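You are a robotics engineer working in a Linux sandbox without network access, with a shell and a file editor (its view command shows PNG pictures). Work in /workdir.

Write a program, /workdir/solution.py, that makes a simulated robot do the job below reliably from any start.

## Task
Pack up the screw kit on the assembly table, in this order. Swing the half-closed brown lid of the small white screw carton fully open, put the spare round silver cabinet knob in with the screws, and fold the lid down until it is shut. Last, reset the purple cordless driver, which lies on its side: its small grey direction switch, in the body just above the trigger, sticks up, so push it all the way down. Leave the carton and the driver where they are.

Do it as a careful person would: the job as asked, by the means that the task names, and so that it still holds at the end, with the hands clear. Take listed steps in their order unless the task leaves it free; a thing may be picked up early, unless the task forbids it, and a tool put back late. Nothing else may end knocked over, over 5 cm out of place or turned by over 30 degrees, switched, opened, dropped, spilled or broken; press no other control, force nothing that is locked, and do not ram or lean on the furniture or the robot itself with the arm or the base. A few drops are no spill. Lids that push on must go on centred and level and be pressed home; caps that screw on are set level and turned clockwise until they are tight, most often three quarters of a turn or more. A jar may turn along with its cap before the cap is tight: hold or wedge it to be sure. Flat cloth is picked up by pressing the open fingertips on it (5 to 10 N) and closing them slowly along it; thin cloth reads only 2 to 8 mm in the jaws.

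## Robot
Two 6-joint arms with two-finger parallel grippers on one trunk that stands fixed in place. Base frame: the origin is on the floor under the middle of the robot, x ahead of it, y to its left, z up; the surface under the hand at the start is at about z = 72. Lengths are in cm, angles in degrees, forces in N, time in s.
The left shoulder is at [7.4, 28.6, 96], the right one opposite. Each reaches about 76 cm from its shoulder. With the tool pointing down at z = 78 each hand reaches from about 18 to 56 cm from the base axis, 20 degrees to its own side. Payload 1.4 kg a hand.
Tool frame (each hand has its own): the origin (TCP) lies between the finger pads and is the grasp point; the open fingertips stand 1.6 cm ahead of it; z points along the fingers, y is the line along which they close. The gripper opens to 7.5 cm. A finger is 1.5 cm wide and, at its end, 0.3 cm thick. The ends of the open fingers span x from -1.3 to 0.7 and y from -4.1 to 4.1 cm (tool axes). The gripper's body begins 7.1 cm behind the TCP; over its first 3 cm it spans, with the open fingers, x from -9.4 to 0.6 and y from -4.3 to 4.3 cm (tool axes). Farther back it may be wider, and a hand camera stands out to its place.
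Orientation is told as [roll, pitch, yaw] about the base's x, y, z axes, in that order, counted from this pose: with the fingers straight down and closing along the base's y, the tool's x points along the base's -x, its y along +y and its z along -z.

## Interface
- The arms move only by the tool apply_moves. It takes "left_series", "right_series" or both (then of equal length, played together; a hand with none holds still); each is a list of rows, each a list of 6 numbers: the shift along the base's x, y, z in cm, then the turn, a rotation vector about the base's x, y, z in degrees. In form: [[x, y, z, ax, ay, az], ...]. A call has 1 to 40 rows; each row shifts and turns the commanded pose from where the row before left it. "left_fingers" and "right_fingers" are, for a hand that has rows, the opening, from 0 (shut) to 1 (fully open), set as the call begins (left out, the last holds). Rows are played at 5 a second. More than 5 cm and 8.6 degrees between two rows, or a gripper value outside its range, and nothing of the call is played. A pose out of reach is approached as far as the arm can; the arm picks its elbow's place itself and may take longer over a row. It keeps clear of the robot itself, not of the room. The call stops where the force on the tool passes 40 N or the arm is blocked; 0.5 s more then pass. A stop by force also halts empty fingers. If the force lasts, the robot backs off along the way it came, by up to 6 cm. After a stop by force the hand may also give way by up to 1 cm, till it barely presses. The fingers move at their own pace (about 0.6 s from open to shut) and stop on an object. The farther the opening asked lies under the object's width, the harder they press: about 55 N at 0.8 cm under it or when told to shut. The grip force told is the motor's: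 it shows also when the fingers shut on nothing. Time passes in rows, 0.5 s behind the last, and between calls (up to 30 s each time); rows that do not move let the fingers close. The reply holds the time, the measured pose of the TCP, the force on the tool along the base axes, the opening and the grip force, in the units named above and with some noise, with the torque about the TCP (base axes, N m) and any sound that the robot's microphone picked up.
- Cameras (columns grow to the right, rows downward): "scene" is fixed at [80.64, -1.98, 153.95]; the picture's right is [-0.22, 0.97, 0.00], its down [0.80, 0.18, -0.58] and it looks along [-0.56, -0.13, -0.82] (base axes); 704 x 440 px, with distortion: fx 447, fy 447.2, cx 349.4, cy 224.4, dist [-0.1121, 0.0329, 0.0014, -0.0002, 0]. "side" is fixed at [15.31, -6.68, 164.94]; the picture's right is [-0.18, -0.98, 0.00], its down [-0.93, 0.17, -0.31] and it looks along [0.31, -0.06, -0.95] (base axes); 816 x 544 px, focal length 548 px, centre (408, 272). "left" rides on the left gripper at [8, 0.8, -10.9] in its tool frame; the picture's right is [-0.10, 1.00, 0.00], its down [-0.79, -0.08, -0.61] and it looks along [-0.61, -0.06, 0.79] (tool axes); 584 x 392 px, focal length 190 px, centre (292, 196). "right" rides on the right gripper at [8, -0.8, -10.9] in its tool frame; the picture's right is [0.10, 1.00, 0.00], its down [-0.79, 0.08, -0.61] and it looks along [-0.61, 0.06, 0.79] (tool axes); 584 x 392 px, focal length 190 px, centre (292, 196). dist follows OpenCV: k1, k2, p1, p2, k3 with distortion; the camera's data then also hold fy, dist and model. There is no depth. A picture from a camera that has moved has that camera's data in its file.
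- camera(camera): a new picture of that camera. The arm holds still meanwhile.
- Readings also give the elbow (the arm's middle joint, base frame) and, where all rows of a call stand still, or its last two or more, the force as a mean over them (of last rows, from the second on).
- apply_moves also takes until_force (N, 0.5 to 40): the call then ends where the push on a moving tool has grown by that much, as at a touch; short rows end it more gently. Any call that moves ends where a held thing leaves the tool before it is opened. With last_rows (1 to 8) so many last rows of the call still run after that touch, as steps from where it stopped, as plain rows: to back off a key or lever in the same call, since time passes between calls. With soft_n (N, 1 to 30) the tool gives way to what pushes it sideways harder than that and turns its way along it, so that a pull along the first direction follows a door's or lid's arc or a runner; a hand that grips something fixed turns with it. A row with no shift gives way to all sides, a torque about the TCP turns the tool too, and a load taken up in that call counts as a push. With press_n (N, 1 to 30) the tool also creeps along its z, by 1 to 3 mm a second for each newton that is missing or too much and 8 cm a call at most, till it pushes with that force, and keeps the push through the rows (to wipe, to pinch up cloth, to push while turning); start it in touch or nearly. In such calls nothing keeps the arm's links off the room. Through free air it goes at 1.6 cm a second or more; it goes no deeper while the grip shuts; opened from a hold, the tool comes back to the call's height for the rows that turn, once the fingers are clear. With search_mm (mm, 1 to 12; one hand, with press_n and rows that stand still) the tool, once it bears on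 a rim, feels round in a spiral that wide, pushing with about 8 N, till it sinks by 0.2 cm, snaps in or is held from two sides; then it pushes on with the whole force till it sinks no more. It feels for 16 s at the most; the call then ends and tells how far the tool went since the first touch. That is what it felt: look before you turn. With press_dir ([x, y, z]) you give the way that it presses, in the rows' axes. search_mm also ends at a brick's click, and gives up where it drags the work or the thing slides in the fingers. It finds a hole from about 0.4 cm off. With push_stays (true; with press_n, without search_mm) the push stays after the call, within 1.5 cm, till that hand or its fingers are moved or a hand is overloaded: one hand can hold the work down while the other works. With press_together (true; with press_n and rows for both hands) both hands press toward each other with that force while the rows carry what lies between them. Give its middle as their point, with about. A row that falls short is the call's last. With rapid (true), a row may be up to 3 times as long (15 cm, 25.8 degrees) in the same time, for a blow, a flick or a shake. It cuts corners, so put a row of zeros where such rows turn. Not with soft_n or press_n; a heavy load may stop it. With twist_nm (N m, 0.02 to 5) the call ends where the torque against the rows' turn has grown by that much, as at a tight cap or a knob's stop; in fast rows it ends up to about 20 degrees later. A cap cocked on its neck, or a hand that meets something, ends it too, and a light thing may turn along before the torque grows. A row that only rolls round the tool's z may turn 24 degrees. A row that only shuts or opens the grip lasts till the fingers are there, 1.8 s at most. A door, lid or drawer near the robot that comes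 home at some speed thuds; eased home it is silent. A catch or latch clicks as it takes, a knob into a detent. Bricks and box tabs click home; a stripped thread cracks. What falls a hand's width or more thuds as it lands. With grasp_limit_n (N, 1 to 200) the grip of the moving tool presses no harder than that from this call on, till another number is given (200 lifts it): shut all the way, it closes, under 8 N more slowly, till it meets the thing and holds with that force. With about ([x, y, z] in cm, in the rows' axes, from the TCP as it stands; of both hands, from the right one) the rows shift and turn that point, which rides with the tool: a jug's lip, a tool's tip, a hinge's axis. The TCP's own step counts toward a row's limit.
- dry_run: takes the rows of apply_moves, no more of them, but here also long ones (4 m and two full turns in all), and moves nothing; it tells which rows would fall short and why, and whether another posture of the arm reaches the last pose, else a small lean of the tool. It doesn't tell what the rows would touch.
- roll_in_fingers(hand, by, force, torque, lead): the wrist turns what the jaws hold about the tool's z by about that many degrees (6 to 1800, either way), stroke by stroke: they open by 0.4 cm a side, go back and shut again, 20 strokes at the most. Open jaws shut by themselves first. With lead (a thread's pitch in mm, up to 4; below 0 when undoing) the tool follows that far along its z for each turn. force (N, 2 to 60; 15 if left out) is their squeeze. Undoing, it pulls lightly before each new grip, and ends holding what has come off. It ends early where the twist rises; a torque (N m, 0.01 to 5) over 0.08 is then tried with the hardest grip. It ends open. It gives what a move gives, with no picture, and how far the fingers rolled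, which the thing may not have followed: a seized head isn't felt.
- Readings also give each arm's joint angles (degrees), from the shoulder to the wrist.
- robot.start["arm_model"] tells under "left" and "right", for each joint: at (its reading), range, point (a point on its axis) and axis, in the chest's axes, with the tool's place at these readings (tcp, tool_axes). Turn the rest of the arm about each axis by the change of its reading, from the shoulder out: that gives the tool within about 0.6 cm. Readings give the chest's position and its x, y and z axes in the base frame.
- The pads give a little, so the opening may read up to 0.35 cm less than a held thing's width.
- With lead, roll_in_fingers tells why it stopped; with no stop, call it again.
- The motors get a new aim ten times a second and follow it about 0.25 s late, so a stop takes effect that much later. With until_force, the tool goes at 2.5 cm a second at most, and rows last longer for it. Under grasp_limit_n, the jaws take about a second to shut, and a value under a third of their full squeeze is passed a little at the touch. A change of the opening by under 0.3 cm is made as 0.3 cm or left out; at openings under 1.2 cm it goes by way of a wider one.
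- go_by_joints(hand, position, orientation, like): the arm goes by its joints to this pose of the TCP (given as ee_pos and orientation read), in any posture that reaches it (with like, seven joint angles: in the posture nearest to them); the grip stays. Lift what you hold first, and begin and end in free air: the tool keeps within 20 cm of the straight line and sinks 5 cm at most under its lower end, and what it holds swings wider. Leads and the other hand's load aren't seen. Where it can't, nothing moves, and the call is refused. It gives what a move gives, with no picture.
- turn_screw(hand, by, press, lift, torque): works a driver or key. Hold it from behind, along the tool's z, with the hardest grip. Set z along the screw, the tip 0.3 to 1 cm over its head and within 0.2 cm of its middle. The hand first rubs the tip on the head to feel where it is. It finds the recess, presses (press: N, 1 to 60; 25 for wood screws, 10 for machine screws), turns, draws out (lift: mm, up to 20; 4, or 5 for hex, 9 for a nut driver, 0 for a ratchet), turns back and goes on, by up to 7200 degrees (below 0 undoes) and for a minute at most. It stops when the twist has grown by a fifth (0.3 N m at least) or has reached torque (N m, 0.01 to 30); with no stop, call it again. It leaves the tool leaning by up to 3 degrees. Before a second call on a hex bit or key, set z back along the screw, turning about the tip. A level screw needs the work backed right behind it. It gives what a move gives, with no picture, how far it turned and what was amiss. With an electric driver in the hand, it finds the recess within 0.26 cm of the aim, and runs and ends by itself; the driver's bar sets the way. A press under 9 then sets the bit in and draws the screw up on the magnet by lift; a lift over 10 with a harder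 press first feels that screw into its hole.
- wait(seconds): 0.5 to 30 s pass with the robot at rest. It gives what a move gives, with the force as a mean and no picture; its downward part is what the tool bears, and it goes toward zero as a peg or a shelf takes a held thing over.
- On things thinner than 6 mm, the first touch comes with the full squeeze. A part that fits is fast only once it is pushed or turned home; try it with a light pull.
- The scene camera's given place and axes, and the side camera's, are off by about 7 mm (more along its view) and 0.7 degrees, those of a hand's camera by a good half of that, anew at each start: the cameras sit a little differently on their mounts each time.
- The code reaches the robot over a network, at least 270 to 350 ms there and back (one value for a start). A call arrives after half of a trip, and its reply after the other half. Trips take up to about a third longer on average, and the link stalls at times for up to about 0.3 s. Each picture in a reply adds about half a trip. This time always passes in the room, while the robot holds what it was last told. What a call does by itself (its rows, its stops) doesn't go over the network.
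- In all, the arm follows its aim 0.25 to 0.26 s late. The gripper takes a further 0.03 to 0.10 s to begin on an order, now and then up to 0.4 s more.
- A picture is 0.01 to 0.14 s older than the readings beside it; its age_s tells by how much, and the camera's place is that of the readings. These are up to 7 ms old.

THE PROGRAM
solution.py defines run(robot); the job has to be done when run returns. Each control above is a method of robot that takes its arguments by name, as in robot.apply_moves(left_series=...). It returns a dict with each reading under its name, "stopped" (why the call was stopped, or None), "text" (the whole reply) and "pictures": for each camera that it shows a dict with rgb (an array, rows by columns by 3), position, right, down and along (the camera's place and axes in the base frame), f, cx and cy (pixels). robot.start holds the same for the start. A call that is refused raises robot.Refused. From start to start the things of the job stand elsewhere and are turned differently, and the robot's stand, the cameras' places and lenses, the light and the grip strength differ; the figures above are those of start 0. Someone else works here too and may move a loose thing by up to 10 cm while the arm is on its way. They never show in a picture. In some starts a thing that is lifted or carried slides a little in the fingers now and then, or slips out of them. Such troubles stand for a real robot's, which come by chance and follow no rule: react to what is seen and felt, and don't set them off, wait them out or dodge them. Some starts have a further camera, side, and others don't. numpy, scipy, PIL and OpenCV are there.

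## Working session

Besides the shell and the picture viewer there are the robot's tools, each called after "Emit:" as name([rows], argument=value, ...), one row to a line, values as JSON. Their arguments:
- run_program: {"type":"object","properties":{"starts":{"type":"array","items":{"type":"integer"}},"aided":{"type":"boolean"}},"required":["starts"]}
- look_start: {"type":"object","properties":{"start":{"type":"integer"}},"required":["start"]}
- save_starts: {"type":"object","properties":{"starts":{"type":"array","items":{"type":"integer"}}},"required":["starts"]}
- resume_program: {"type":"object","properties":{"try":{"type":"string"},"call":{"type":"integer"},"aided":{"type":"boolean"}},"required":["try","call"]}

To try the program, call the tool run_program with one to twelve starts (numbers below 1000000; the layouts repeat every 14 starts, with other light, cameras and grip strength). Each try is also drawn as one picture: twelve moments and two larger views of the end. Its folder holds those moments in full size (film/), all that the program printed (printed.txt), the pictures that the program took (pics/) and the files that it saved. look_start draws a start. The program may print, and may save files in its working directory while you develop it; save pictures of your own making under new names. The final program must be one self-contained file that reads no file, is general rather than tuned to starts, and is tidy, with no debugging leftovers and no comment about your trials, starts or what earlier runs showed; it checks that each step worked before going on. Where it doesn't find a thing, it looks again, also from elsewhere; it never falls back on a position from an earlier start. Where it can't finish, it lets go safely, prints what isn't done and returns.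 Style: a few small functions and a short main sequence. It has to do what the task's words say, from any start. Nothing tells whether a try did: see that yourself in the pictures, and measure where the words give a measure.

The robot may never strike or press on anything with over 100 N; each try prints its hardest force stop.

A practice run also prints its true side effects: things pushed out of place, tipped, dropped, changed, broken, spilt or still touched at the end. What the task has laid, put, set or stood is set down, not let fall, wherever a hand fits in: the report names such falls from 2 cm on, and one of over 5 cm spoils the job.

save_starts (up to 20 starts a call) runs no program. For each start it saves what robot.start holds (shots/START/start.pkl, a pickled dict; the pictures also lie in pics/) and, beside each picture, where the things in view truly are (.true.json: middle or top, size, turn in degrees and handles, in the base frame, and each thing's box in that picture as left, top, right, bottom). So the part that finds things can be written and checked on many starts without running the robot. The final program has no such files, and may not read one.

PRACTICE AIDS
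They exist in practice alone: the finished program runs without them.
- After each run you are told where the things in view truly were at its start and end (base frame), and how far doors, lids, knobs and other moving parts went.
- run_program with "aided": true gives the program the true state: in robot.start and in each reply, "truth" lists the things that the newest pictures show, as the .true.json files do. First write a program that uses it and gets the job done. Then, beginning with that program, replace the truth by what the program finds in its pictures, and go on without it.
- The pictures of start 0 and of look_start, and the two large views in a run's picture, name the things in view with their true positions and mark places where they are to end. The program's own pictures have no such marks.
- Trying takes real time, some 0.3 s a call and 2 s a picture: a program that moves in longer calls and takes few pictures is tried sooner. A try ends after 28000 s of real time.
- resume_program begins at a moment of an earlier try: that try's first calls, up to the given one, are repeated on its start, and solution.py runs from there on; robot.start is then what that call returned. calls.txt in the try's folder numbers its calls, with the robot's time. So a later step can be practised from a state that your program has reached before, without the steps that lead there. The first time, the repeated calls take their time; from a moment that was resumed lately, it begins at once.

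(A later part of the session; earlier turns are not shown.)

Emit:
run_program(starts=[345,309,314,316,319], aided=true)

```text
start 345: the program ran to its end; ended at 65 s after 31 calls; force stops 0; side effects: none; picture: runs/067_start345/film.png
truly, at the start (base frame, cm): carton lid middle [55.8, 2.9, 83.1], turned to 39.8 degrees (shut 0.0, open 170.0); cabinet knob middle [66.5, 9.6, 73.3], turned 90.0 degrees; open screw carton middle [55.9, 2.1, 75.7], turned 95.0 degrees; cordless driver direction switch middle [62.2, -16.0, 75.5], slid to 0.8 (shut 0.0, open 0.8); carcass screw middle [51.7, 0.4, 72.8], turned 101.0 degrees; carcass screw middle [53.9, 1.1, 72.8], turned 96.0 degrees; carcass screw middle [55.6, 3.4, 72.8], turned 93.0 degrees; carcass screw middle [58.1, 1.3, 72.8], turned 100.0 degrees; carcass screw middle [60.2, 3.4, 72.8], turned 102.0 degrees
truly, at the end (base frame, cm): carton lid middle [55.8, 2.9, 83.1], turned to 39.8 degrees (shut 0.0, open 170.0); cabinet knob middle [66.5, 9.6, 73.3], turned 90.0 degrees; open screw carton middle [55.9, 2.1, 75.7], turned 95.0 degrees; cordless driver direction switch middle [62.2, -16.0, 75.5], slid to 0.8 (shut 0.0, open 0.8); driver bit middle [72.5, 12.5, 72.3], turned 138.0 degrees; carcass screw middle [60.2, 3.4, 72.8], turned 102.0 degrees; carcass screw middle [55.6, 3.4, 72.8], turned 93.0 degrees; carcass screw middle [58.1, 1.3, 72.8], turned 100.0 degrees; tape measure middle [75.9, 21.1, 73.7], turned 130.0 degrees; carcass screw middle [53.9, 1.1, 72.8], turned 96.0 degrees; carcass screw middle [51.7, 0.4, 72.8], turned 101.0 degrees; cordless driver middle [63.4, -19.2, 75.2], turned -18.0 degrees; cordless driver chuck middle [74.5, -16.5, 74.9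], turned to -0.0 degrees (shut 0.0, open 360.0); cordless driver trigger middle [64.4, -18.4, 75.1], slid to -0.0 (shut 0.0, open 0.8); battery pack middle [59.0, -29.8, 75.7], turned -18.0 degrees
truly, parts that move: carton lid turns from 0 (shut) to 170 (open) degrees: 39.8 at the start, 39.8 to 39.8 on the way, 39.8 at the end; cordless driver direction switch slides from 0 (shut) to 8 (open) mm: 8 at the start, 8 to 8 on the way, 8 at the end; cordless driver trigger slides from 0 (shut) to 8 (open) mm: -0 at the start, -0 to -0 on the way, -0 at the end; cordless driver chuck turns from 0 (shut) to 360 (open) degrees: -0 at the start, -0 to -0 on the way, -0 at the end
   grasp left gap 5.2 bank -0.05 slant 48 [-15.  81.  23.  32. -23. -19.]
Trouble the left hand does not get to its place
Trouble the left hand does not get to its place

start 309: the program ran to its end; ended at 70 s after 37 calls; force stops 0; side effects: driver is still touched; picture: runs/067_start309/film.png
truly, at the start (base frame, cm): carton lid middle [51.9, 4.5, 83.1], turned to 39.8 degrees (shut 0.0, open 170.0); cabinet knob middle [69.2, -0.9, 73.3], turned -121.0 degrees; open screw carton middle [51.8, 3.7, 75.7], turned 80.0 degrees; cordless driver direction switch middle [67.2, -16.0, 75.5], slid to 0.8 (shut 0.0, open 0.8); carcass screw middle [47.4, 3.1, 72.8], turned 87.0 degrees; carcass screw middle [53.7, 2.4, 72.8], turned 86.0 degrees; carcass screw middle [56.3, 3.9, 72.8], turned 87.0 degrees; battery pack middle [64.0, -29.7, 75.7], turned -18.0 degrees
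truly, at the end (base frame, cm): carton lid middle [51.9, 4.5, 83.1], turned to 39.8 degrees (shut 0.0, open 170.0); cabinet knob middle [65.3, -5.1, 73.3], turned -117.0 degrees; open screw carton middle [51.8, 3.7, 75.7], turned 80.0 degrees; cordless driver direction switch middle [66.1, -16.7, 75.5], slid to 0.8 (shut 0.0, open 0.8); cordless driver middle [67.7, -19.7, 75.2], turned -13.0 degrees; cordless driver trigger middle [68.6, -18.8, 75.1], slid to -0.0 (shut 0.0, open 0.8); carcass screw middle [56.3, 3.9, 72.8], turned 87.0 degrees; carcass screw middle [53.7, 2.4, 72.8], turned 86.0 degrees; cordless driver chuck middle [78.5, -16.1, 74.9], turned to 0.0 degrees (shut 0.0, open 360.0); carcass screw middle [47.4, 3.1, 72.8], turned 87.0 degrees; battery pack middle [64.1, -30.6, 75.7], turned -13.0 degrees; battery release button middle [69.8, -32.1, 75.7], turned to -0.0 degrees (shut 0.0, open 10.0); driver bit middle [77.5, 12.5, 72.3], turned 138.0 degrees; tape measure middle [80.9, 21.1, 73.7], turned 130.0 degrees
truly, parts that move: carton lid turns from 0 (shut) to 170 (open) degrees: 39.8 at the start, 39.8 to 39.8 on the way, 39.8 at the end; cordless driver direction switch slides from 0 (shut) to 8 (open) mm: 8 at the start, 8 to 8 on the way, 8 at the end; cordless driver trigger slides from 0 (shut) to 8 (open) mm: -0 at the start, -0 to -0 on the way, -0 at the end; cordless driver chuck turns from 0 (shut) to 360 (open) degrees: -0 at the start, -0 to -0 on the way, 0 at the end; battery release button turns from 0 (shut) to 10 (open) degrees: -0 at the start, -0 to -0 on the way, -0 at the end
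   grasp right gap 5.2 bank -0.09 slant 41 [22. 77. 27. 36. 11. 21.]

start 314: the program ran to its end; ended at 55 s after 27 calls; force stops 0; side effects: none; picture: runs/067_start314/film.png
truly, at the start (base frame, cm): carton lid middle [41.9, 11.8, 83.1], turned to 39.8 degrees (shut 0.0, open 170.0); cabinet knob middle [63.7, -2.5, 73.3], turned -17.0 degrees; open screw carton middle [41.6, 12.5, 75.7], turned -65.0 degrees; cordless driver direction switch middle [62.2, -16.0, 75.5], slid to 0.8 (shut 0.0, open 0.8); carcass screw middle [39.3, 12.5, 72.8], turned -59.0 degrees; carcass screw middle [42.3, 11.4, 72.8], turned -67.0 degrees; carcass screw middle [43.1, 14.2, 72.8], turned -63.0 degrees; carcass screw middle [44.9, 15.5, 72.8], turned -58.0 degrees; battery pack middle [59.0, -29.8, 75.7], turned -18.0 degrees; cordless driver middle [63.4, -19.2, 75.2], turned -18.0 degrees; cordless driver trigger middle [64.4, -18.4, 75.1], slid to -0.0 (shut 0.0, open 0.8)
truly, at the end (base frame, cm): carton lid middle [41.9, 11.8, 83.1], turned to 39.8 degrees (shut 0.0, open 170.0); cabinet knob middle [63.7, -2.5, 73.3], turned -17.0 degrees; open screw carton middle [41.6, 12.5, 75.7], turned -65.0 degrees; cordless driver direction switch middle [62.2, -16.0, 75.5], slid to 0.8 (shut 0.0, open 0.8); cordless driver middle [63.4, -19.2, 75.2], turned -18.0 degrees; cordless driver trigger middle [64.4, -18.4, 75.1], slid to -0.0 (shut 0.0, open 0.8); cordless driver chuck middle [74.5, -16.5, 74.9], turned to -0.0 degrees (shut 0.0, open 360.0); driver bit middle [72.5, 12.5, 72.3], turned 138.0 degrees; carcass screw middle [42.3, 11.4, 72.8], turned -67.0 degrees; carcass screw middle [44.9, 15.5, 72.8], turned -58.0 degrees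; carcass screw middle [43.1, 14.2, 72.8], turned -63.0 degrees; battery pack middle [59.0, -29.8, 75.7], turned -18.0 degrees; carcass screw middle [39.3, 12.5, 72.8], turned -59.0 degrees; battery release button middle [64.5, -31.8, 75.7], turned to -0.0 degrees (shut 0.0, open 10.0); tape measure middle [75.9, 21.1, 73.7], turned 130.0 degrees
truly, parts that move: carton lid turns from 0 (shut) to 170 (open) degrees: 39.8 at the start, 39.8 to 39.8 on the way, 39.8 at the end; cordless driver direction switch slides from 0 (shut) to 8 (open) mm: 8 at the start, 8 to 8 on the way, 8 at the end; cordless driver trigger slides from 0 (shut) to 8 (open) mm: -0 at the start, -0 to -0 on the way, -0 at the end; cordless driver chuck turns from 0 (shut) to 360 (open) degrees: -0 at the start, -0 to -0 on the way, -0 at the end; battery release button turns from 0 (shut) to 10 (open) degrees: -0 at the start, -0 to -0 on the way, -0 at the end
   grasp right gap 5.2 bank 0.00 slant 42 [26. 76. 29. 32. -0. -0.]

start 316: the program ran to its end; ended at 63 s after 29 calls; force stops 0; side effects: none; picture: runs/067_start316/film.png
truly, at the start (base frame, cm): carton lid middle [37.4, -3.4, 83.1], turned to 39.8 degrees (shut 0.0, open 170.0); cabinet knob middle [60.7, -2.7, 73.3], turned 149.0 degrees; open screw carton middle [37.7, -4.1, 75.7], turned 114.0 degrees; cordless driver direction switch middle [62.2, -16.0, 75.5], slid to 0.8 (shut 0.0, open 0.8); carcass screw middle [34.3, -7.1, 72.8], turned 121.0 degrees; carcass screw middle [36.2, -5.7, 72.8], turned 116.0 degrees; carcass screw middle [37.0, -2.9, 72.8], turned 112.0 degrees; carcass screw middle [40.0, -4.1, 72.8], turned 120.0 degrees; battery pack middle [59.0, -29.7, 75.7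], turned -18.0 degrees; cordless driver middle [63.5, -19.2, 75.2], turned -18.0 degrees; cordless driver trigger middle [64.4, -18.3, 75.1], slid to -0.0 (shut 0.0, open 0.8)
truly, at the end (base frame, cm): carton lid middle [37.4, -3.4, 83.1], turned to 39.8 degrees (shut 0.0, open 170.0); cabinet knob middle [65.6, 0.2, 73.3], turned 155.0 degrees; open screw carton middle [37.7, -4.1, 75.7], turned 114.0 degrees; cordless driver direction switch middle [62.2, -16.0, 75.5], slid to 0.8 (shut 0.0, open 0.8); cordless driver middle [63.5, -19.2, 75.2], turned -18.0 degrees; cordless driver trigger middle [64.4, -18.3, 75.1], slid to -0.0 (shut 0.0, open 0.8); driver bit middle [72.5, 12.5, 72.3], turned 138.0 degrees; cordless driver chuck middle [74.5, -16.5, 74.9], turned to -0.0 degrees (shut 0.0, open 360.0); carcass screw middle [36.2, -5.7, 72.8], turned 116.0 degrees; battery pack middle [59.0, -29.7, 75.7], turned -18.0 degrees; tape measure middle [75.9, 21.1, 73.7], turned 130.0 degrees; battery release button middle [64.5, -31.7, 75.7], turned to -0.0 degrees (shut 0.0, open 10.0)
truly, parts that move: carton lid turns from 0 (shut) to 170 (open) degrees: 39.8 at the start, 39.8 to 39.8 on the way, 39.8 at the end; cordless driver direction switch slides from 0 (shut) to 8 (open) mm: 8 at the start, 8 to 8 on the way, 8 at the end; cordless driver trigger slides from 0 (shut) to 8 (open) mm: -0 at the start, -0 to -0 on the way, -0 at the end; battery release button turns from 0 (shut) to 10 (open) degrees: -0 at the start, -0 to -0 on the way, -0 at the end; cordless driver chuck turns from 0 (shut) to 360 (open) degrees: -0 at the start, -0 to -0 on the way, -0 at the end
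   grasp right gap 5.2 bank -0.06 slant 45 [27. 76. 30. 29. -0.  5.]

start 319: the program ran to its end; ended at 55 s after 29 calls; force stops 0; side effects: none; picture: runs/067_start319/film.png
truly, at the start (base frame, cm): carton lid middle [44.9, -11.9, 83.1], turned to 39.8 degrees (shut 0.0, open 170.0); cabinet knob middle [46.5, 8.3, 73.3], turned 146.0 degrees; open screw carton middle [44.1, -12.1, 75.7], turned 11.0 degrees; cordless driver direction switch middle [62.2, -16.0, 75.5], slid to 0.8 (shut 0.0, open 0.8); carcass screw middle [42.8, -10.2, 72.8], turned 13.0 degrees; carcass screw middle [41.9, -8.2, 72.8], turned 18.0 degrees; carcass screw middle [45.9, -16.2, 72.8], turned 19.0 degrees; carcass screw middle [45.4, -11.6, 72.8], turned 9.0 degrees; battery pack middle [59.0, -29.7, 75.7], turned -18.0 degrees; cordless driver middle [63.5, -19.2, 75.2], turned -18.0 degrees; cordless driver trigger middle [64.4, -18.3, 75.1], slid to -0.0 (shut 0.0, open 0.8)
truly, at the end (base frame, cm): carton lid middle [44.9, -11.9, 83.1], turned to 39.8 degrees (shut 0.0, open 170.0); cabinet knob middle [46.5, 8.3, 73.3], turned 146.0 degrees; open screw carton middle [44.1, -12.1, 75.7], turned 11.0 degrees; cordless driver direction switch middle [62.2, -16.0, 75.5], slid to 0.8 (shut 0.0, open 0.8); carcass screw middle [41.9, -8.2, 72.8], turned 18.0 degrees; carcass screw middle [42.8, -10.2, 72.8], turned 13.0 degrees; carcass screw middle [45.4, -11.6, 72.8], turned 9.0 degrees; driver bit middle [72.5, 12.5, 72.3], turned 138.0 degrees; cordless driver middle [63.5, -19.2, 75.2], turned -18.0 degrees; cordless driver trigger middle [64.4, -18.3, 75.1], slid to -0.0 (shut 0.0, open 0.8); tape measure middle [75.9, 21.1, 73.7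], turned 130.0 degrees; cordless driver chuck middle [74.5, -16.5, 74.9], turned to -0.0 degrees (shut 0.0, open 360.0); battery pack middle [59.0, -29.7, 75.7], turned -18.0 degrees; battery release button middle [64.5, -31.7, 75.7], turned to -0.0 degrees (shut 0.0, open 10.0)
truly, parts that move: carton lid turns from 0 (shut) to 170 (open) degrees: 39.8 at the start, 39.8 to 39.8 on the way, 39.8 at the end; cordless driver direction switch slides from 0 (shut) to 8 (open) mm: 8 at the start, 8 to 8 on the way, 8 at the end; cordless driver trigger slides from 0 (shut) to 8 (open) mm: -0 at the start, -0 to -0 on the way, -0 at the end; battery release button turns from 0 (shut) to 10 (open) degrees: -0 at the start, -0 to -0 on the way, -0 at the end; cordless driver chuck turns from 0 (shut) to 360 (open) degrees: -0 at the start, -0 to -0 on the way, -0 at the end
   grasp left gap 5.2 bank 0.00 slant 0 [-28.  66.  41.  72.  -0.   5.]
```

```bash
cd /workdir && ls && cp solution.py /tmp/solution_experiment.py && cp final_v3.py solution.py && wc -l src/*.py final_v3.py && cat build.sh && ls runs | tail -5
```

```text
build.sh
final_v1.py
final_v2.py
final_v3.py
pics
runs
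shots
solution.py
src
start0
tools
view
    50 src/a_geom.py
   127 src/b_model.py
   223 src/c_arm.py
   215 src/d_see.py
    43 src/e_eyes.py
   151 src/f_things.py
   169 src/g_bench.py
   478 src/h_steps.py
   249 src/t_dbg.py
  1456 final_v3.py
  3161 total
#!/bin/sh
cd /workdir
if [ "$1" = final ]; then cat src/[a-s]_*.py > solution.py; else cat src/[a-t]_*.py > solution.py; fi
python3 -c "import solution" && wc -l solution.py
067_start309
067_start314
067_start316
067_start319
067_start345
```

```bash
cd /workdir && cat src/a_geom.py src/b_model.py src/c_arm.py
```

```text
"""Pack up the screw kit: open the carton, put the knob in, shut the lid, reset the driver's switch.

Lengths are in cm and angles in degrees. Things are modelled as convex parts, which serve both to
find them in the pictures and to keep the hands clear of them.
"""
import copy
from collections import namedtuple
from functools import partial
from itertools import product

import cv2
import numpy as np
from scipy import ndimage
from scipy.optimize import least_squares
from scipy.spatial import ConvexHull
from scipy.spatial.transform import Rotation

TABLE = 72.0
X, Y, Z = np.eye(3)
DOWN = np.diag([-1.0, 1.0, -1.0])


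class Trouble(Exception):
    """A step cannot go on as planned."""


def turn(vector):
    """Rotation matrices of rotation vectors."""
    vector = np.asarray(vector, float)
    matrices = Rotation.from_rotvec(vector.reshape(-1, 3), degrees=True).as_matrix()
    return matrices.reshape(vector.shape + (3,))


def about(axis, angle):
    return turn(np.asarray(angle, float)[..., None] * axis)


def polar(angle):
    """The sine and the cosine of an angle."""
    return np.sin(np.radians(angle)), np.cos(np.radians(angle))


def norm(vectors):
    return np.linalg.norm(vectors, axis=-1)


def grid(*axes):
    return np.array(list(product(*axes)), float)


# ---------------------------------------------------------------- shapes

class Part:
    """A convex solid of one colour."""

    def __init__(self, name, colour, corners):
        self.name, self.colour, self.corners = name, colour, np.asarray(corners, float)
        self.planes = np.unique(ConvexHull(self.corners).equations.round(4), axis=0)

    def placed(self, rotation, shift):
        part = copy.copy(self)
        normals = self.planes[:, :3] @ rotation.T
        part.corners = self.corners @ rotation.T + shift
        part.planes = np.c_[normals, self.planes[:, 3] - normals @ shift]
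        return part

    def distance(self, points):
        return (points @ self.planes[:, :3].T + self.planes[:, 3]).max(-1)

    def entry(self, eye, rays):
        """At what multiple of each ray from the eye the solid begins; infinity for a miss."""
        slope = rays @ self.planes[:, :3].T + 1e-12
        crossing = -(self.planes[:, :3] @ eye + self.planes[:, 3]) / slope
        enter = np.where(slope < 0, crossing, 0).max(-1)
        leave = np.where(slope > 0, crossing, np.inf).min(-1)
        return np.where(enter < leave, enter, np.inf)


def lathe(axis, centre, *profile):
    """Corners of a round solid from its (place along the axis, radius) pairs."""
    ring = about(axis, np.arange(0, 360, 18)) @ np.roll(axis, 1)
    return np.concatenate([centre + at * axis + radius * ring for at, radius in profile])


def block(xs, ys, zs, bevel):
    """Corners of a box with bevelled edges."""
    x, y, z = np.add([xs, ys, zs], [bevel, -bevel])
    return np.r_[grid(xs, y, z), grid(x, ys, z), grid(x, y, zs)]


def section(y, left, right, half, bevel=0.27):
    """Corners of a bevelled cross-section at some y."""
    return np.r_[grid((left, right), [y], (bevel - half, half - bevel)),
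                 grid((left + bevel, right - bevel), [y], (-half, half))]


def moved(parts, rotation, shift):
    return [part.placed(rotation, np.asarray(shift, float)) for part in parts]


HINGE = np.array([-4.98, 0.0, 7.66])
LID_OPEN = 170.0
FLAP_RADIUS = 10.1
BOX = [Part("wall", "white", grid((4.82, 5), (-6, 6), (0, 7.5))),
       Part("wall", "white", grid((-5, -4.82), (-6, 6), (0, 7.5))),
       Part("wall", "white", grid((-5, 5), (5.82, 6), (0, 7.5))),
       Part("wall", "white", grid((-5, 5), (-6, -5.82), (0, 7.5))),
       Part("floor", "not table", grid((-4.82, 4.82), (-5.82, 5.82), (0, 0.1)))]
LID = [Part("lid", "brown", grid((0, 10.04), (-6, 6), (-0.02, 0.02))),
       Part("flap", "white", grid((10.01, 10.13), (-5.5, 5.5), (-1.96, 0)))]
KNOB = [Part("head", "steel", lathe(Z, 0, (0, 1.0), (0.15, 1.48), (0.35, 1.6), (0.85, 1.4), (1.5, 0.57))),
        Part("stem", "steel", lathe(Z, 0, (1.5, 0.57), (2.6, 0.57))),
        Part("flange", "steel", lathe(Z, 0, (2.6, 0.9), (2.7, 0.9)))]
# The driver's origin is the switch's middle; its x runs along the bit and its y toward the motor.
DRIVER = [Part("motor", "purple", lathe(X, 3.39 * Y, (-4.41, 2.26), (-3.05, 2.88), (6.44, 2.88), (7.65, 2.33))),
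          Part("cap", "white", lathe(X, 3.39 * Y, (-5.56, 2.24), (-4.41, 2.24))),
          Part("collar", "purple", lathe(X, 3.39 * Y, (8.02, 2.4), (9.92, 1.95))),
          Part("chuck", "dark", lathe(X, 3.39 * Y, (9.92, 1.19), (12.9, 0.8))),
          Part("neck", "white", np.r_[section(1.6, -2.64, 1.61, 1.55), section(-2.52, -1.94, 1.68, 1.45)]),
          Part("handle", "white", np.r_[section(-2.52, -1.94, 1.68, 1.45), section(-9.4, -2.86, 0.86, 1.4)]),
          Part("trigger", "steel", block((1.44, 3.57), (-2.69, -0.31), (-0.82, 0.82), 0.2)),
          Part("foot", "purple", block((-3.94, 6.05), (-11.24, -9.4), (-3, 3), 0.4)),
          Part("rail", "purple", grid((-3.66, 5.59), (-12.02, -11.24), (-3, 3))),
          Part("battery", "white", block((-4.32, 6.68), (-16.47, -12.02), (-3.6, 3.6), 0.5))]
SWITCH_FLUSH = np.array([0, 0.07, 4.72])
SWITCH_TRAVEL = 0.8
FURNITURE = [Part("table", None, grid((0, 150), (-150, 150), (0, TABLE))),
             Part("chest", None, grid((-10, 16), (-45, 45), (0, 88)))]


def stand(parts, pose):
    """The parts of a thing at pose = (x, y, z, yaw, state); z is the table's height under it."""
    return moved(parts, about(Z, pose[3]), pose[:3])


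def on_thing(pose, points):
    """Base coordinates of points given in a thing's own frame."""
    return np.asarray(points, float) @ about(Z, pose[3]).T + pose[:3]


def carton_parts(pose):
    """The carton's x runs from the hinge to the front, and its state is the lid's angle."""
    return stand(BOX + moved(LID, about(Y, -pose[4]), HINGE), pose)


def knob_parts(pose):
    """The knob's state is how far its stem leans from upright toward its x."""
    parts = moved(moved(KNOB, np.eye(3), -Z), about(Y, pose[4]), 0 * Z)
    return stand(moved(parts, np.eye(3), -Z * min(part.corners[:, 2].min() for part in parts)), pose)


def driver_parts(pose):
    """The driver's state is how far its switch sticks up."""
    switch = Part("switch", "steel", lathe(Z, 0, (1.5, 0.44), (1.62 + pose[4], 0.44)))
    return stand(moved(DRIVER + [switch], about(X, -2.4), 3.1 * Z), pose)


def on_arc(carton, radius, angle, along=0.0):
    """Points at some distance and angle from the carton's hinge."""
    sin, cos = polar(angle)
    return on_thing(carton, HINGE + np.stack(np.broadcast_arrays(radius * cos, along, radius * sin), -1))


def except_for(parts, *names):
    return [part for part in parts if part.name not in names]


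def middle_of(parts):
    corners = np.concatenate([part.corners for part in parts])
    return (corners.min(0) + corners.max(0)) / 2


def hidden(point, eyes, parts):
    """From which of the eyes the parts hide a point."""
    return np.min([part.entry(point, eyes - point) for part in parts], axis=0) < 1


# ---------------------------------------------------------------- arms

SHOULDER_OUT, SHOULDER_UP, UPPER_ARM, FOREARM, WRIST_LINK = 2.0, 96.0, 26.39, 25.23, 7.41
WRIST_TO_TIP = np.array([4.42, 0.0, 18.22])
TCP_TO_TIP = 1.6
OPENING = 7.5
INWARD = 0.3
# Azimuth, shoulder, elbow bend, wrist pitch, wrist yaw and roll. A straight elbow misreads forces.
JOINT_LOW = np.array([-110, -60, 18, -74, -80, -118])
JOINT_HIGH = np.array([110, 118, 150, 101.7, 80, 118])

# Balls (x, y, z, radius) that fill the hand, from the tip of the shut fingers, in tool axes.
FINGER = np.array([(0.4, 0.1, -0.2, 0.2), (-0.5, 0.1, -0.2, 0.2), (0.3, 0.25, -1.5, 0.35),
                   (-1.6, 0.25, -1.5, 0.35), (0.2, 0.45, -3, 0.5), (-1.4, 0.45, -3, 0.5),
                   (-3, 0.45, -3, 0.5), (0, 0.9, -4.8, 0.8), (-2.2, 0.9, -4.8, 0.8),
                   (-4.4, 0.9, -4.8, 0.8), (-0.3, 1.5, -6.5, 1.1), (-3.3, 1.5, -6.5, 1.1),
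                   (-6, 1.5, -6.5, 1.1), (-8.8, 1.3, -7.4, 1.1), (-0.3, 2.3, -8.2, 1.1),
                   (-4.5, 2.3, -8.2, 1.1), (-8.8, 2.3, -8.2, 1.1)])
BODY = np.r_[grid((-8.2, -4.5, -0.8), (-3.6, 0, 3.6), [-10.2], [1.6]),
             grid((1, 3, 5), [0], [-13.8], [1]),
             [(8.6, 0, -13.7, 2.5), (-4.5, 0, -14.5, 3.3), (-4.5, 0, -20, 5), (-4.5, 0, -26, 5)]]
CAMERA = np.array([8.0, 0.0, -12.5])
LOAD = np.array([(0, 0, 0.2, 2.0)])


def balls(gap, behind=0.0):
    """The hand with its fingers at some gap, from some way behind the tip on."""
    finger = FINGER + [0, gap / 2, 0, 0]
    hand = np.r_[finger, finger * [1, -1, 1, 1], BODY]
    return hand[-hand[:, 2] >= behind]


def clearance(tips, axes, hand, parts):
    """The least room between the parts and the hand's balls, for each pose."""
    points = tips[..., None, :] + hand[:, :3] @ np.swapaxes(axes, -1, -2)
    return np.min([(part.distance(points) - hand[:, 3]).min(-1) for part in parts], axis=0)


def lowest_corner(axes):
    """From the tip of the shut fingers to where they first meet something level."""
    corners = grid((-0.55, 0.55), (-0.15, 0.15), [0]) @ np.swapaxes(axes, -1, -2)
    weights = np.exp(-corners[..., 2:] / 0.15)
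    return (corners * weights).sum(-2) / weights.sum(-2)


def angle_between(first, second):
    return np.degrees(np.arccos(np.clip(((first * second).sum((-1, -2)) - 1) / 2, -1, 1)))


def slant(directions):
    """The angle between directions and straight down."""
    return np.degrees(np.arctan2(norm(directions[..., :2]), -directions[..., 2]))


def wrist_axes(azimuth, tilt, yaw, roll):
    """Tool axes for a tool that leans outward by tilt, sideways by yaw, and is then rolled."""
    return about(Z, azimuth) @ about(Y, -tilt) @ about(X, yaw) @ about(Z, roll) @ DOWN


def steps(poses, shift, swing):
    """Cut the straight ways between (tip, axes) poses into short steps."""
    result = []
    for (tip0, axes0), (tip1, axes1) in zip(poses, poses[1:]):
        spin = Rotation.from_matrix(axes1 @ axes0.T).as_rotvec(degrees=True)
        count = int(max(norm(tip1 - tip0) / shift, norm(spin) / swing) + 0.999) or 1
        result += [(tip0 + (tip1 - tip0) * part, turn(spin * part) @ axes0)
                   for part in np.arange(1, count + 1) / count]
    return result


class Arm:
    """One arm. Its poses are (tip, axes): the point between the fingertips, and the tool's axes."""

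    def __init__(self, robot, name):
        self.robot, self.name, self.reading = robot, name, robot.start
        first_joint = robot.start["arm_model"][name]["point"][0]
        self.base = np.add(first_joint, robot.start["chest position"]) * [1, 1, 0]
        self.side = np.sign(self.base[1])
        self.held = None  # The middle of what the fingers hold, in tool axes from the tip.
        self.taken_at = None  # The pose in which they took it.

    @property
    def loaded(self):
        return self.held is not None

    def read(self, what):
        return np.array(self.reading[f"{self.name}_{what}"], float)

    @property
    def pose(self):
        axes = Rotation.from_euler("xyz", self.read("orientation"), degrees=True).as_matrix() @ DOWN
        return self.read("ee_pos") + TCP_TO_TIP * axes[:, 2], axes

    @property
    def eye(self):
        tip, axes = self.pose
        return tip + axes @ CAMERA

    @property
    def gap(self):
        return float(self.read("finger_gap"))

    def azimuth(self, point):
        return np.degrees(np.arctan2(point[..., 1] - self.base[1], point[..., 0] - self.base[0]))

    def joints(self, tips, axes):
        """Inverse kinematics; the elbow's bend comes out negative where a pose is too far."""
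        wrist = tips - axes @ WRIST_TO_TIP
        azimuth = self.azimuth(wrist)
        local = about(Z, -azimuth) @ axes @ DOWN
        tilt = np.degrees(np.arctan2(-local[..., 0, 2], local[..., 2, 2]))
        yaw = np.degrees(np.arcsin(np.clip(-local[..., 1, 2], -1, 1)))
        roll = np.degrees(np.arctan2(local[..., 1, 0], local[..., 1, 1]))
        sin, cos = polar(tilt)
        out = norm((wrist - self.base)[..., :2]) - SHOULDER_OUT - WRIST_LINK * sin
        up = wrist[..., 2] - SHOULDER_UP + WRIST_LINK * cos
        cosine = (out ** 2 + up ** 2 - UPPER_ARM ** 2 - FOREARM ** 2) / (2 * UPPER_ARM * FOREARM)
        bend = np.degrees(np.arccos(np.clip(cosine, -1, 1))) - 100 * np.maximum(cosine - 1, 0)
        sin, cos = polar(bend)
        shoulder = np.degrees(np.arctan2(out, up) - np.arctan2(FOREARM * sin, UPPER_ARM + FOREARM * cos))
        return np.stack([azimuth, shoulder, bend, 180 - tilt - shoulder - bend, yaw, roll], -1)

    def forward(self, joints):
        azimuth, shoulder, bend, pitch, yaw, roll = np.moveaxis(joints, -1, 0)
        sin, cos = polar(np.stack([shoulder, shoulder + bend, shoulder + bend + pitch], -1))
        links = [UPPER_ARM, FOREARM, WRIST_LINK]
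        out, up = SHOULDER_OUT + sin @ links, SHOULDER_UP + cos @ links
        wrist = self.base + out[..., None] * (about(Z, azimuth) @ X) + up[..., None] * Z
        axes = wrist_axes(azimuth, 180 - shoulder - bend - pitch, yaw, roll)
        return wrist + axes @ WRIST_TO_TIP, axes

    def slack(self, tips, axes):
        """How many degrees the joints keep from their ends at these poses."""
        joints = self.joints(tips, axes)
        return np.minimum(joints - JOINT_LOW, JOINT_HIGH - joints).min(-1)

    def attitudes(self, point, step=10):
        """A spread of tool axes with which this arm might work at a point."""
        tilt, yaw, roll = grid(np.arange(-30, 76, step / 2), range(-60, 61, step), range(-120, 121, step)).T
        return wrist_axes(np.full_like(tilt, self.azimuth(point)), tilt, yaw, roll)

    def play(self, poses, gap=None, rest=0, **options):
        """Play a row for each pose, and some rows at rest. Tells whether nothing stopped the hand.

        The rows count from where the hand is read to be, which makes up for the arm's sag.
        """
        rows = []
        for (tip0, axes0), (tip1, axes1) in zip([self.pose] + poses, poses):
            shift = tip1 - tip0 - TCP_TO_TIP * (axes1 - axes0)[:, 2]
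            rows.append([*shift, *Rotation.from_matrix(axes1 @ axes0.T).as_rotvec(degrees=True)])
        rows = np.array(rows + [[0] * 6] * rest, float).tolist()
        if gap is not None:
            options[f"{self.name}_fingers"] = float(np.clip(gap / OPENING, 0, 1))
        for first in range(0, len(rows), 40):
            self.reading = self.robot.apply_moves(**{f"{self.name}_series": rows[first:first + 40]}, **options)
            if self.reading["stopped"]:
                return False
        return True

    def move(self, poses, step=1.5, **options):
        """Go straight from pose to pose."""
        return self.play(steps([self.pose] + list(poses), step, min(4 * step, 7)), **options)

    def settle(self, goal, tolerance=0.2, tries=4, leeway=0.8):
        """Close in on a pose; it is a trouble to stay short of the tolerance by more than the leeway."""
        for _ in range(tries):
            if norm(goal[0] - self.pose[0]) > tolerance and not self.move([goal], 1, rest=1):
                raise Trouble(f"the {self.name} hand was stopped")
        if norm(goal[0] - self.pose[0]) > tolerance + leeway:
            raise Trouble(f"the {self.name} hand does not get to its place")

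    def withdraw(self, *shifts):
        """Draw back by some shifts in turn, however hard the hand was pressing."""
        for shift in shifts:
            tip, axes = self.pose
            self.settle((tip + shift, axes), 1.0)

    def bear_down(self, goal, force):
        """Sink toward a pose in short steps that keep over it, and press there with some force."""
        tip, axes = goal
        for height in (3.5, 2.6, 2.0, 1.5, 1.1, 0.8):
            self.move([(tip + height * Z, axes)], 0.4, rest=1)
        # The soft joints turn a push straight down into one that also slides outward.
        inward = about(Z, self.azimuth(tip)) @ X * -INWARD
        self.play([], rest=20, press_n=force, press_dir=(inward - Z).tolist())

    def grip(self, gap, force=40):
        self.play([], gap=gap, rest=5, grasp_limit_n=force)

    def route(self, goal, hand, parts):
        """Poses that lead to the goal by the joints, lifted over the parts as far as needed."""
        first, last = self.joints(*self.pose), self.joints(*goal)
        part = np.linspace(0, 1, 81)[:, None]
        raised = np.minimum(1, 5 * np.minimum(part, 1 - part))
        best = (-np.inf, None)
        for lift, fold, wait in product((0, 6, 12, 20, 30, 45), (0, 25, -12), (0, 0.15)):
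            across = np.clip((part - wait) / (1 - 2 * wait), 0, 1)
            joints = first + (last - first) * across + raised * [0, -lift - fold / 2, fold, 0, 0, 0]
            tips, axes = self.forward(np.clip(joints, JOINT_LOW + 3 * raised, JOINT_HIGH - 3 * raised))
            room = clearance(tips, axes, hand, parts)
            wanted = np.min([room[end] + 0.3 * norm(tips - tips[end]) for end in (0, -1)], axis=0)
            score = min((room - np.minimum(wanted, 3)).min(), -0.2) - (lift + abs(fold) / 2 + 10 * wait) / 100
            if score > best[0]:
                best = score, list(zip(tips, axes))
        return best[1]

    def travel(self, goal, parts, gap=None):
        """Go through the air to the goal."""
        hand = np.r_[balls(max(self.gap, gap or 0)), LOAD[:self.loaded]]
        poses, kept = self.route(goal, hand, parts), [self.pose]
        for pose, after in zip(poses[1:], poses[2:]):
            swing = np.abs(self.joints(*after) - self.joints(*kept[-1])).max()
            if swing > 7 or len(steps([kept[-1], after], 3, 7)) > 1:
                kept.append(pose)
        if not self.play(steps(kept + [goal], 3, 7), gap, rest=2) or norm(self.pose[0] - goal[0]) > 4:
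            raise Trouble(f"the {self.name} hand was held up on its way")

    def park(self, parts):
        goal = self.forward(np.array([self.side * 80, -10, 95, 80, 0, 0.0]))
        if norm(self.pose[0] - goal[0]) > 4:
            self.travel(goal, parts, None if self.loaded else OPENING)
```

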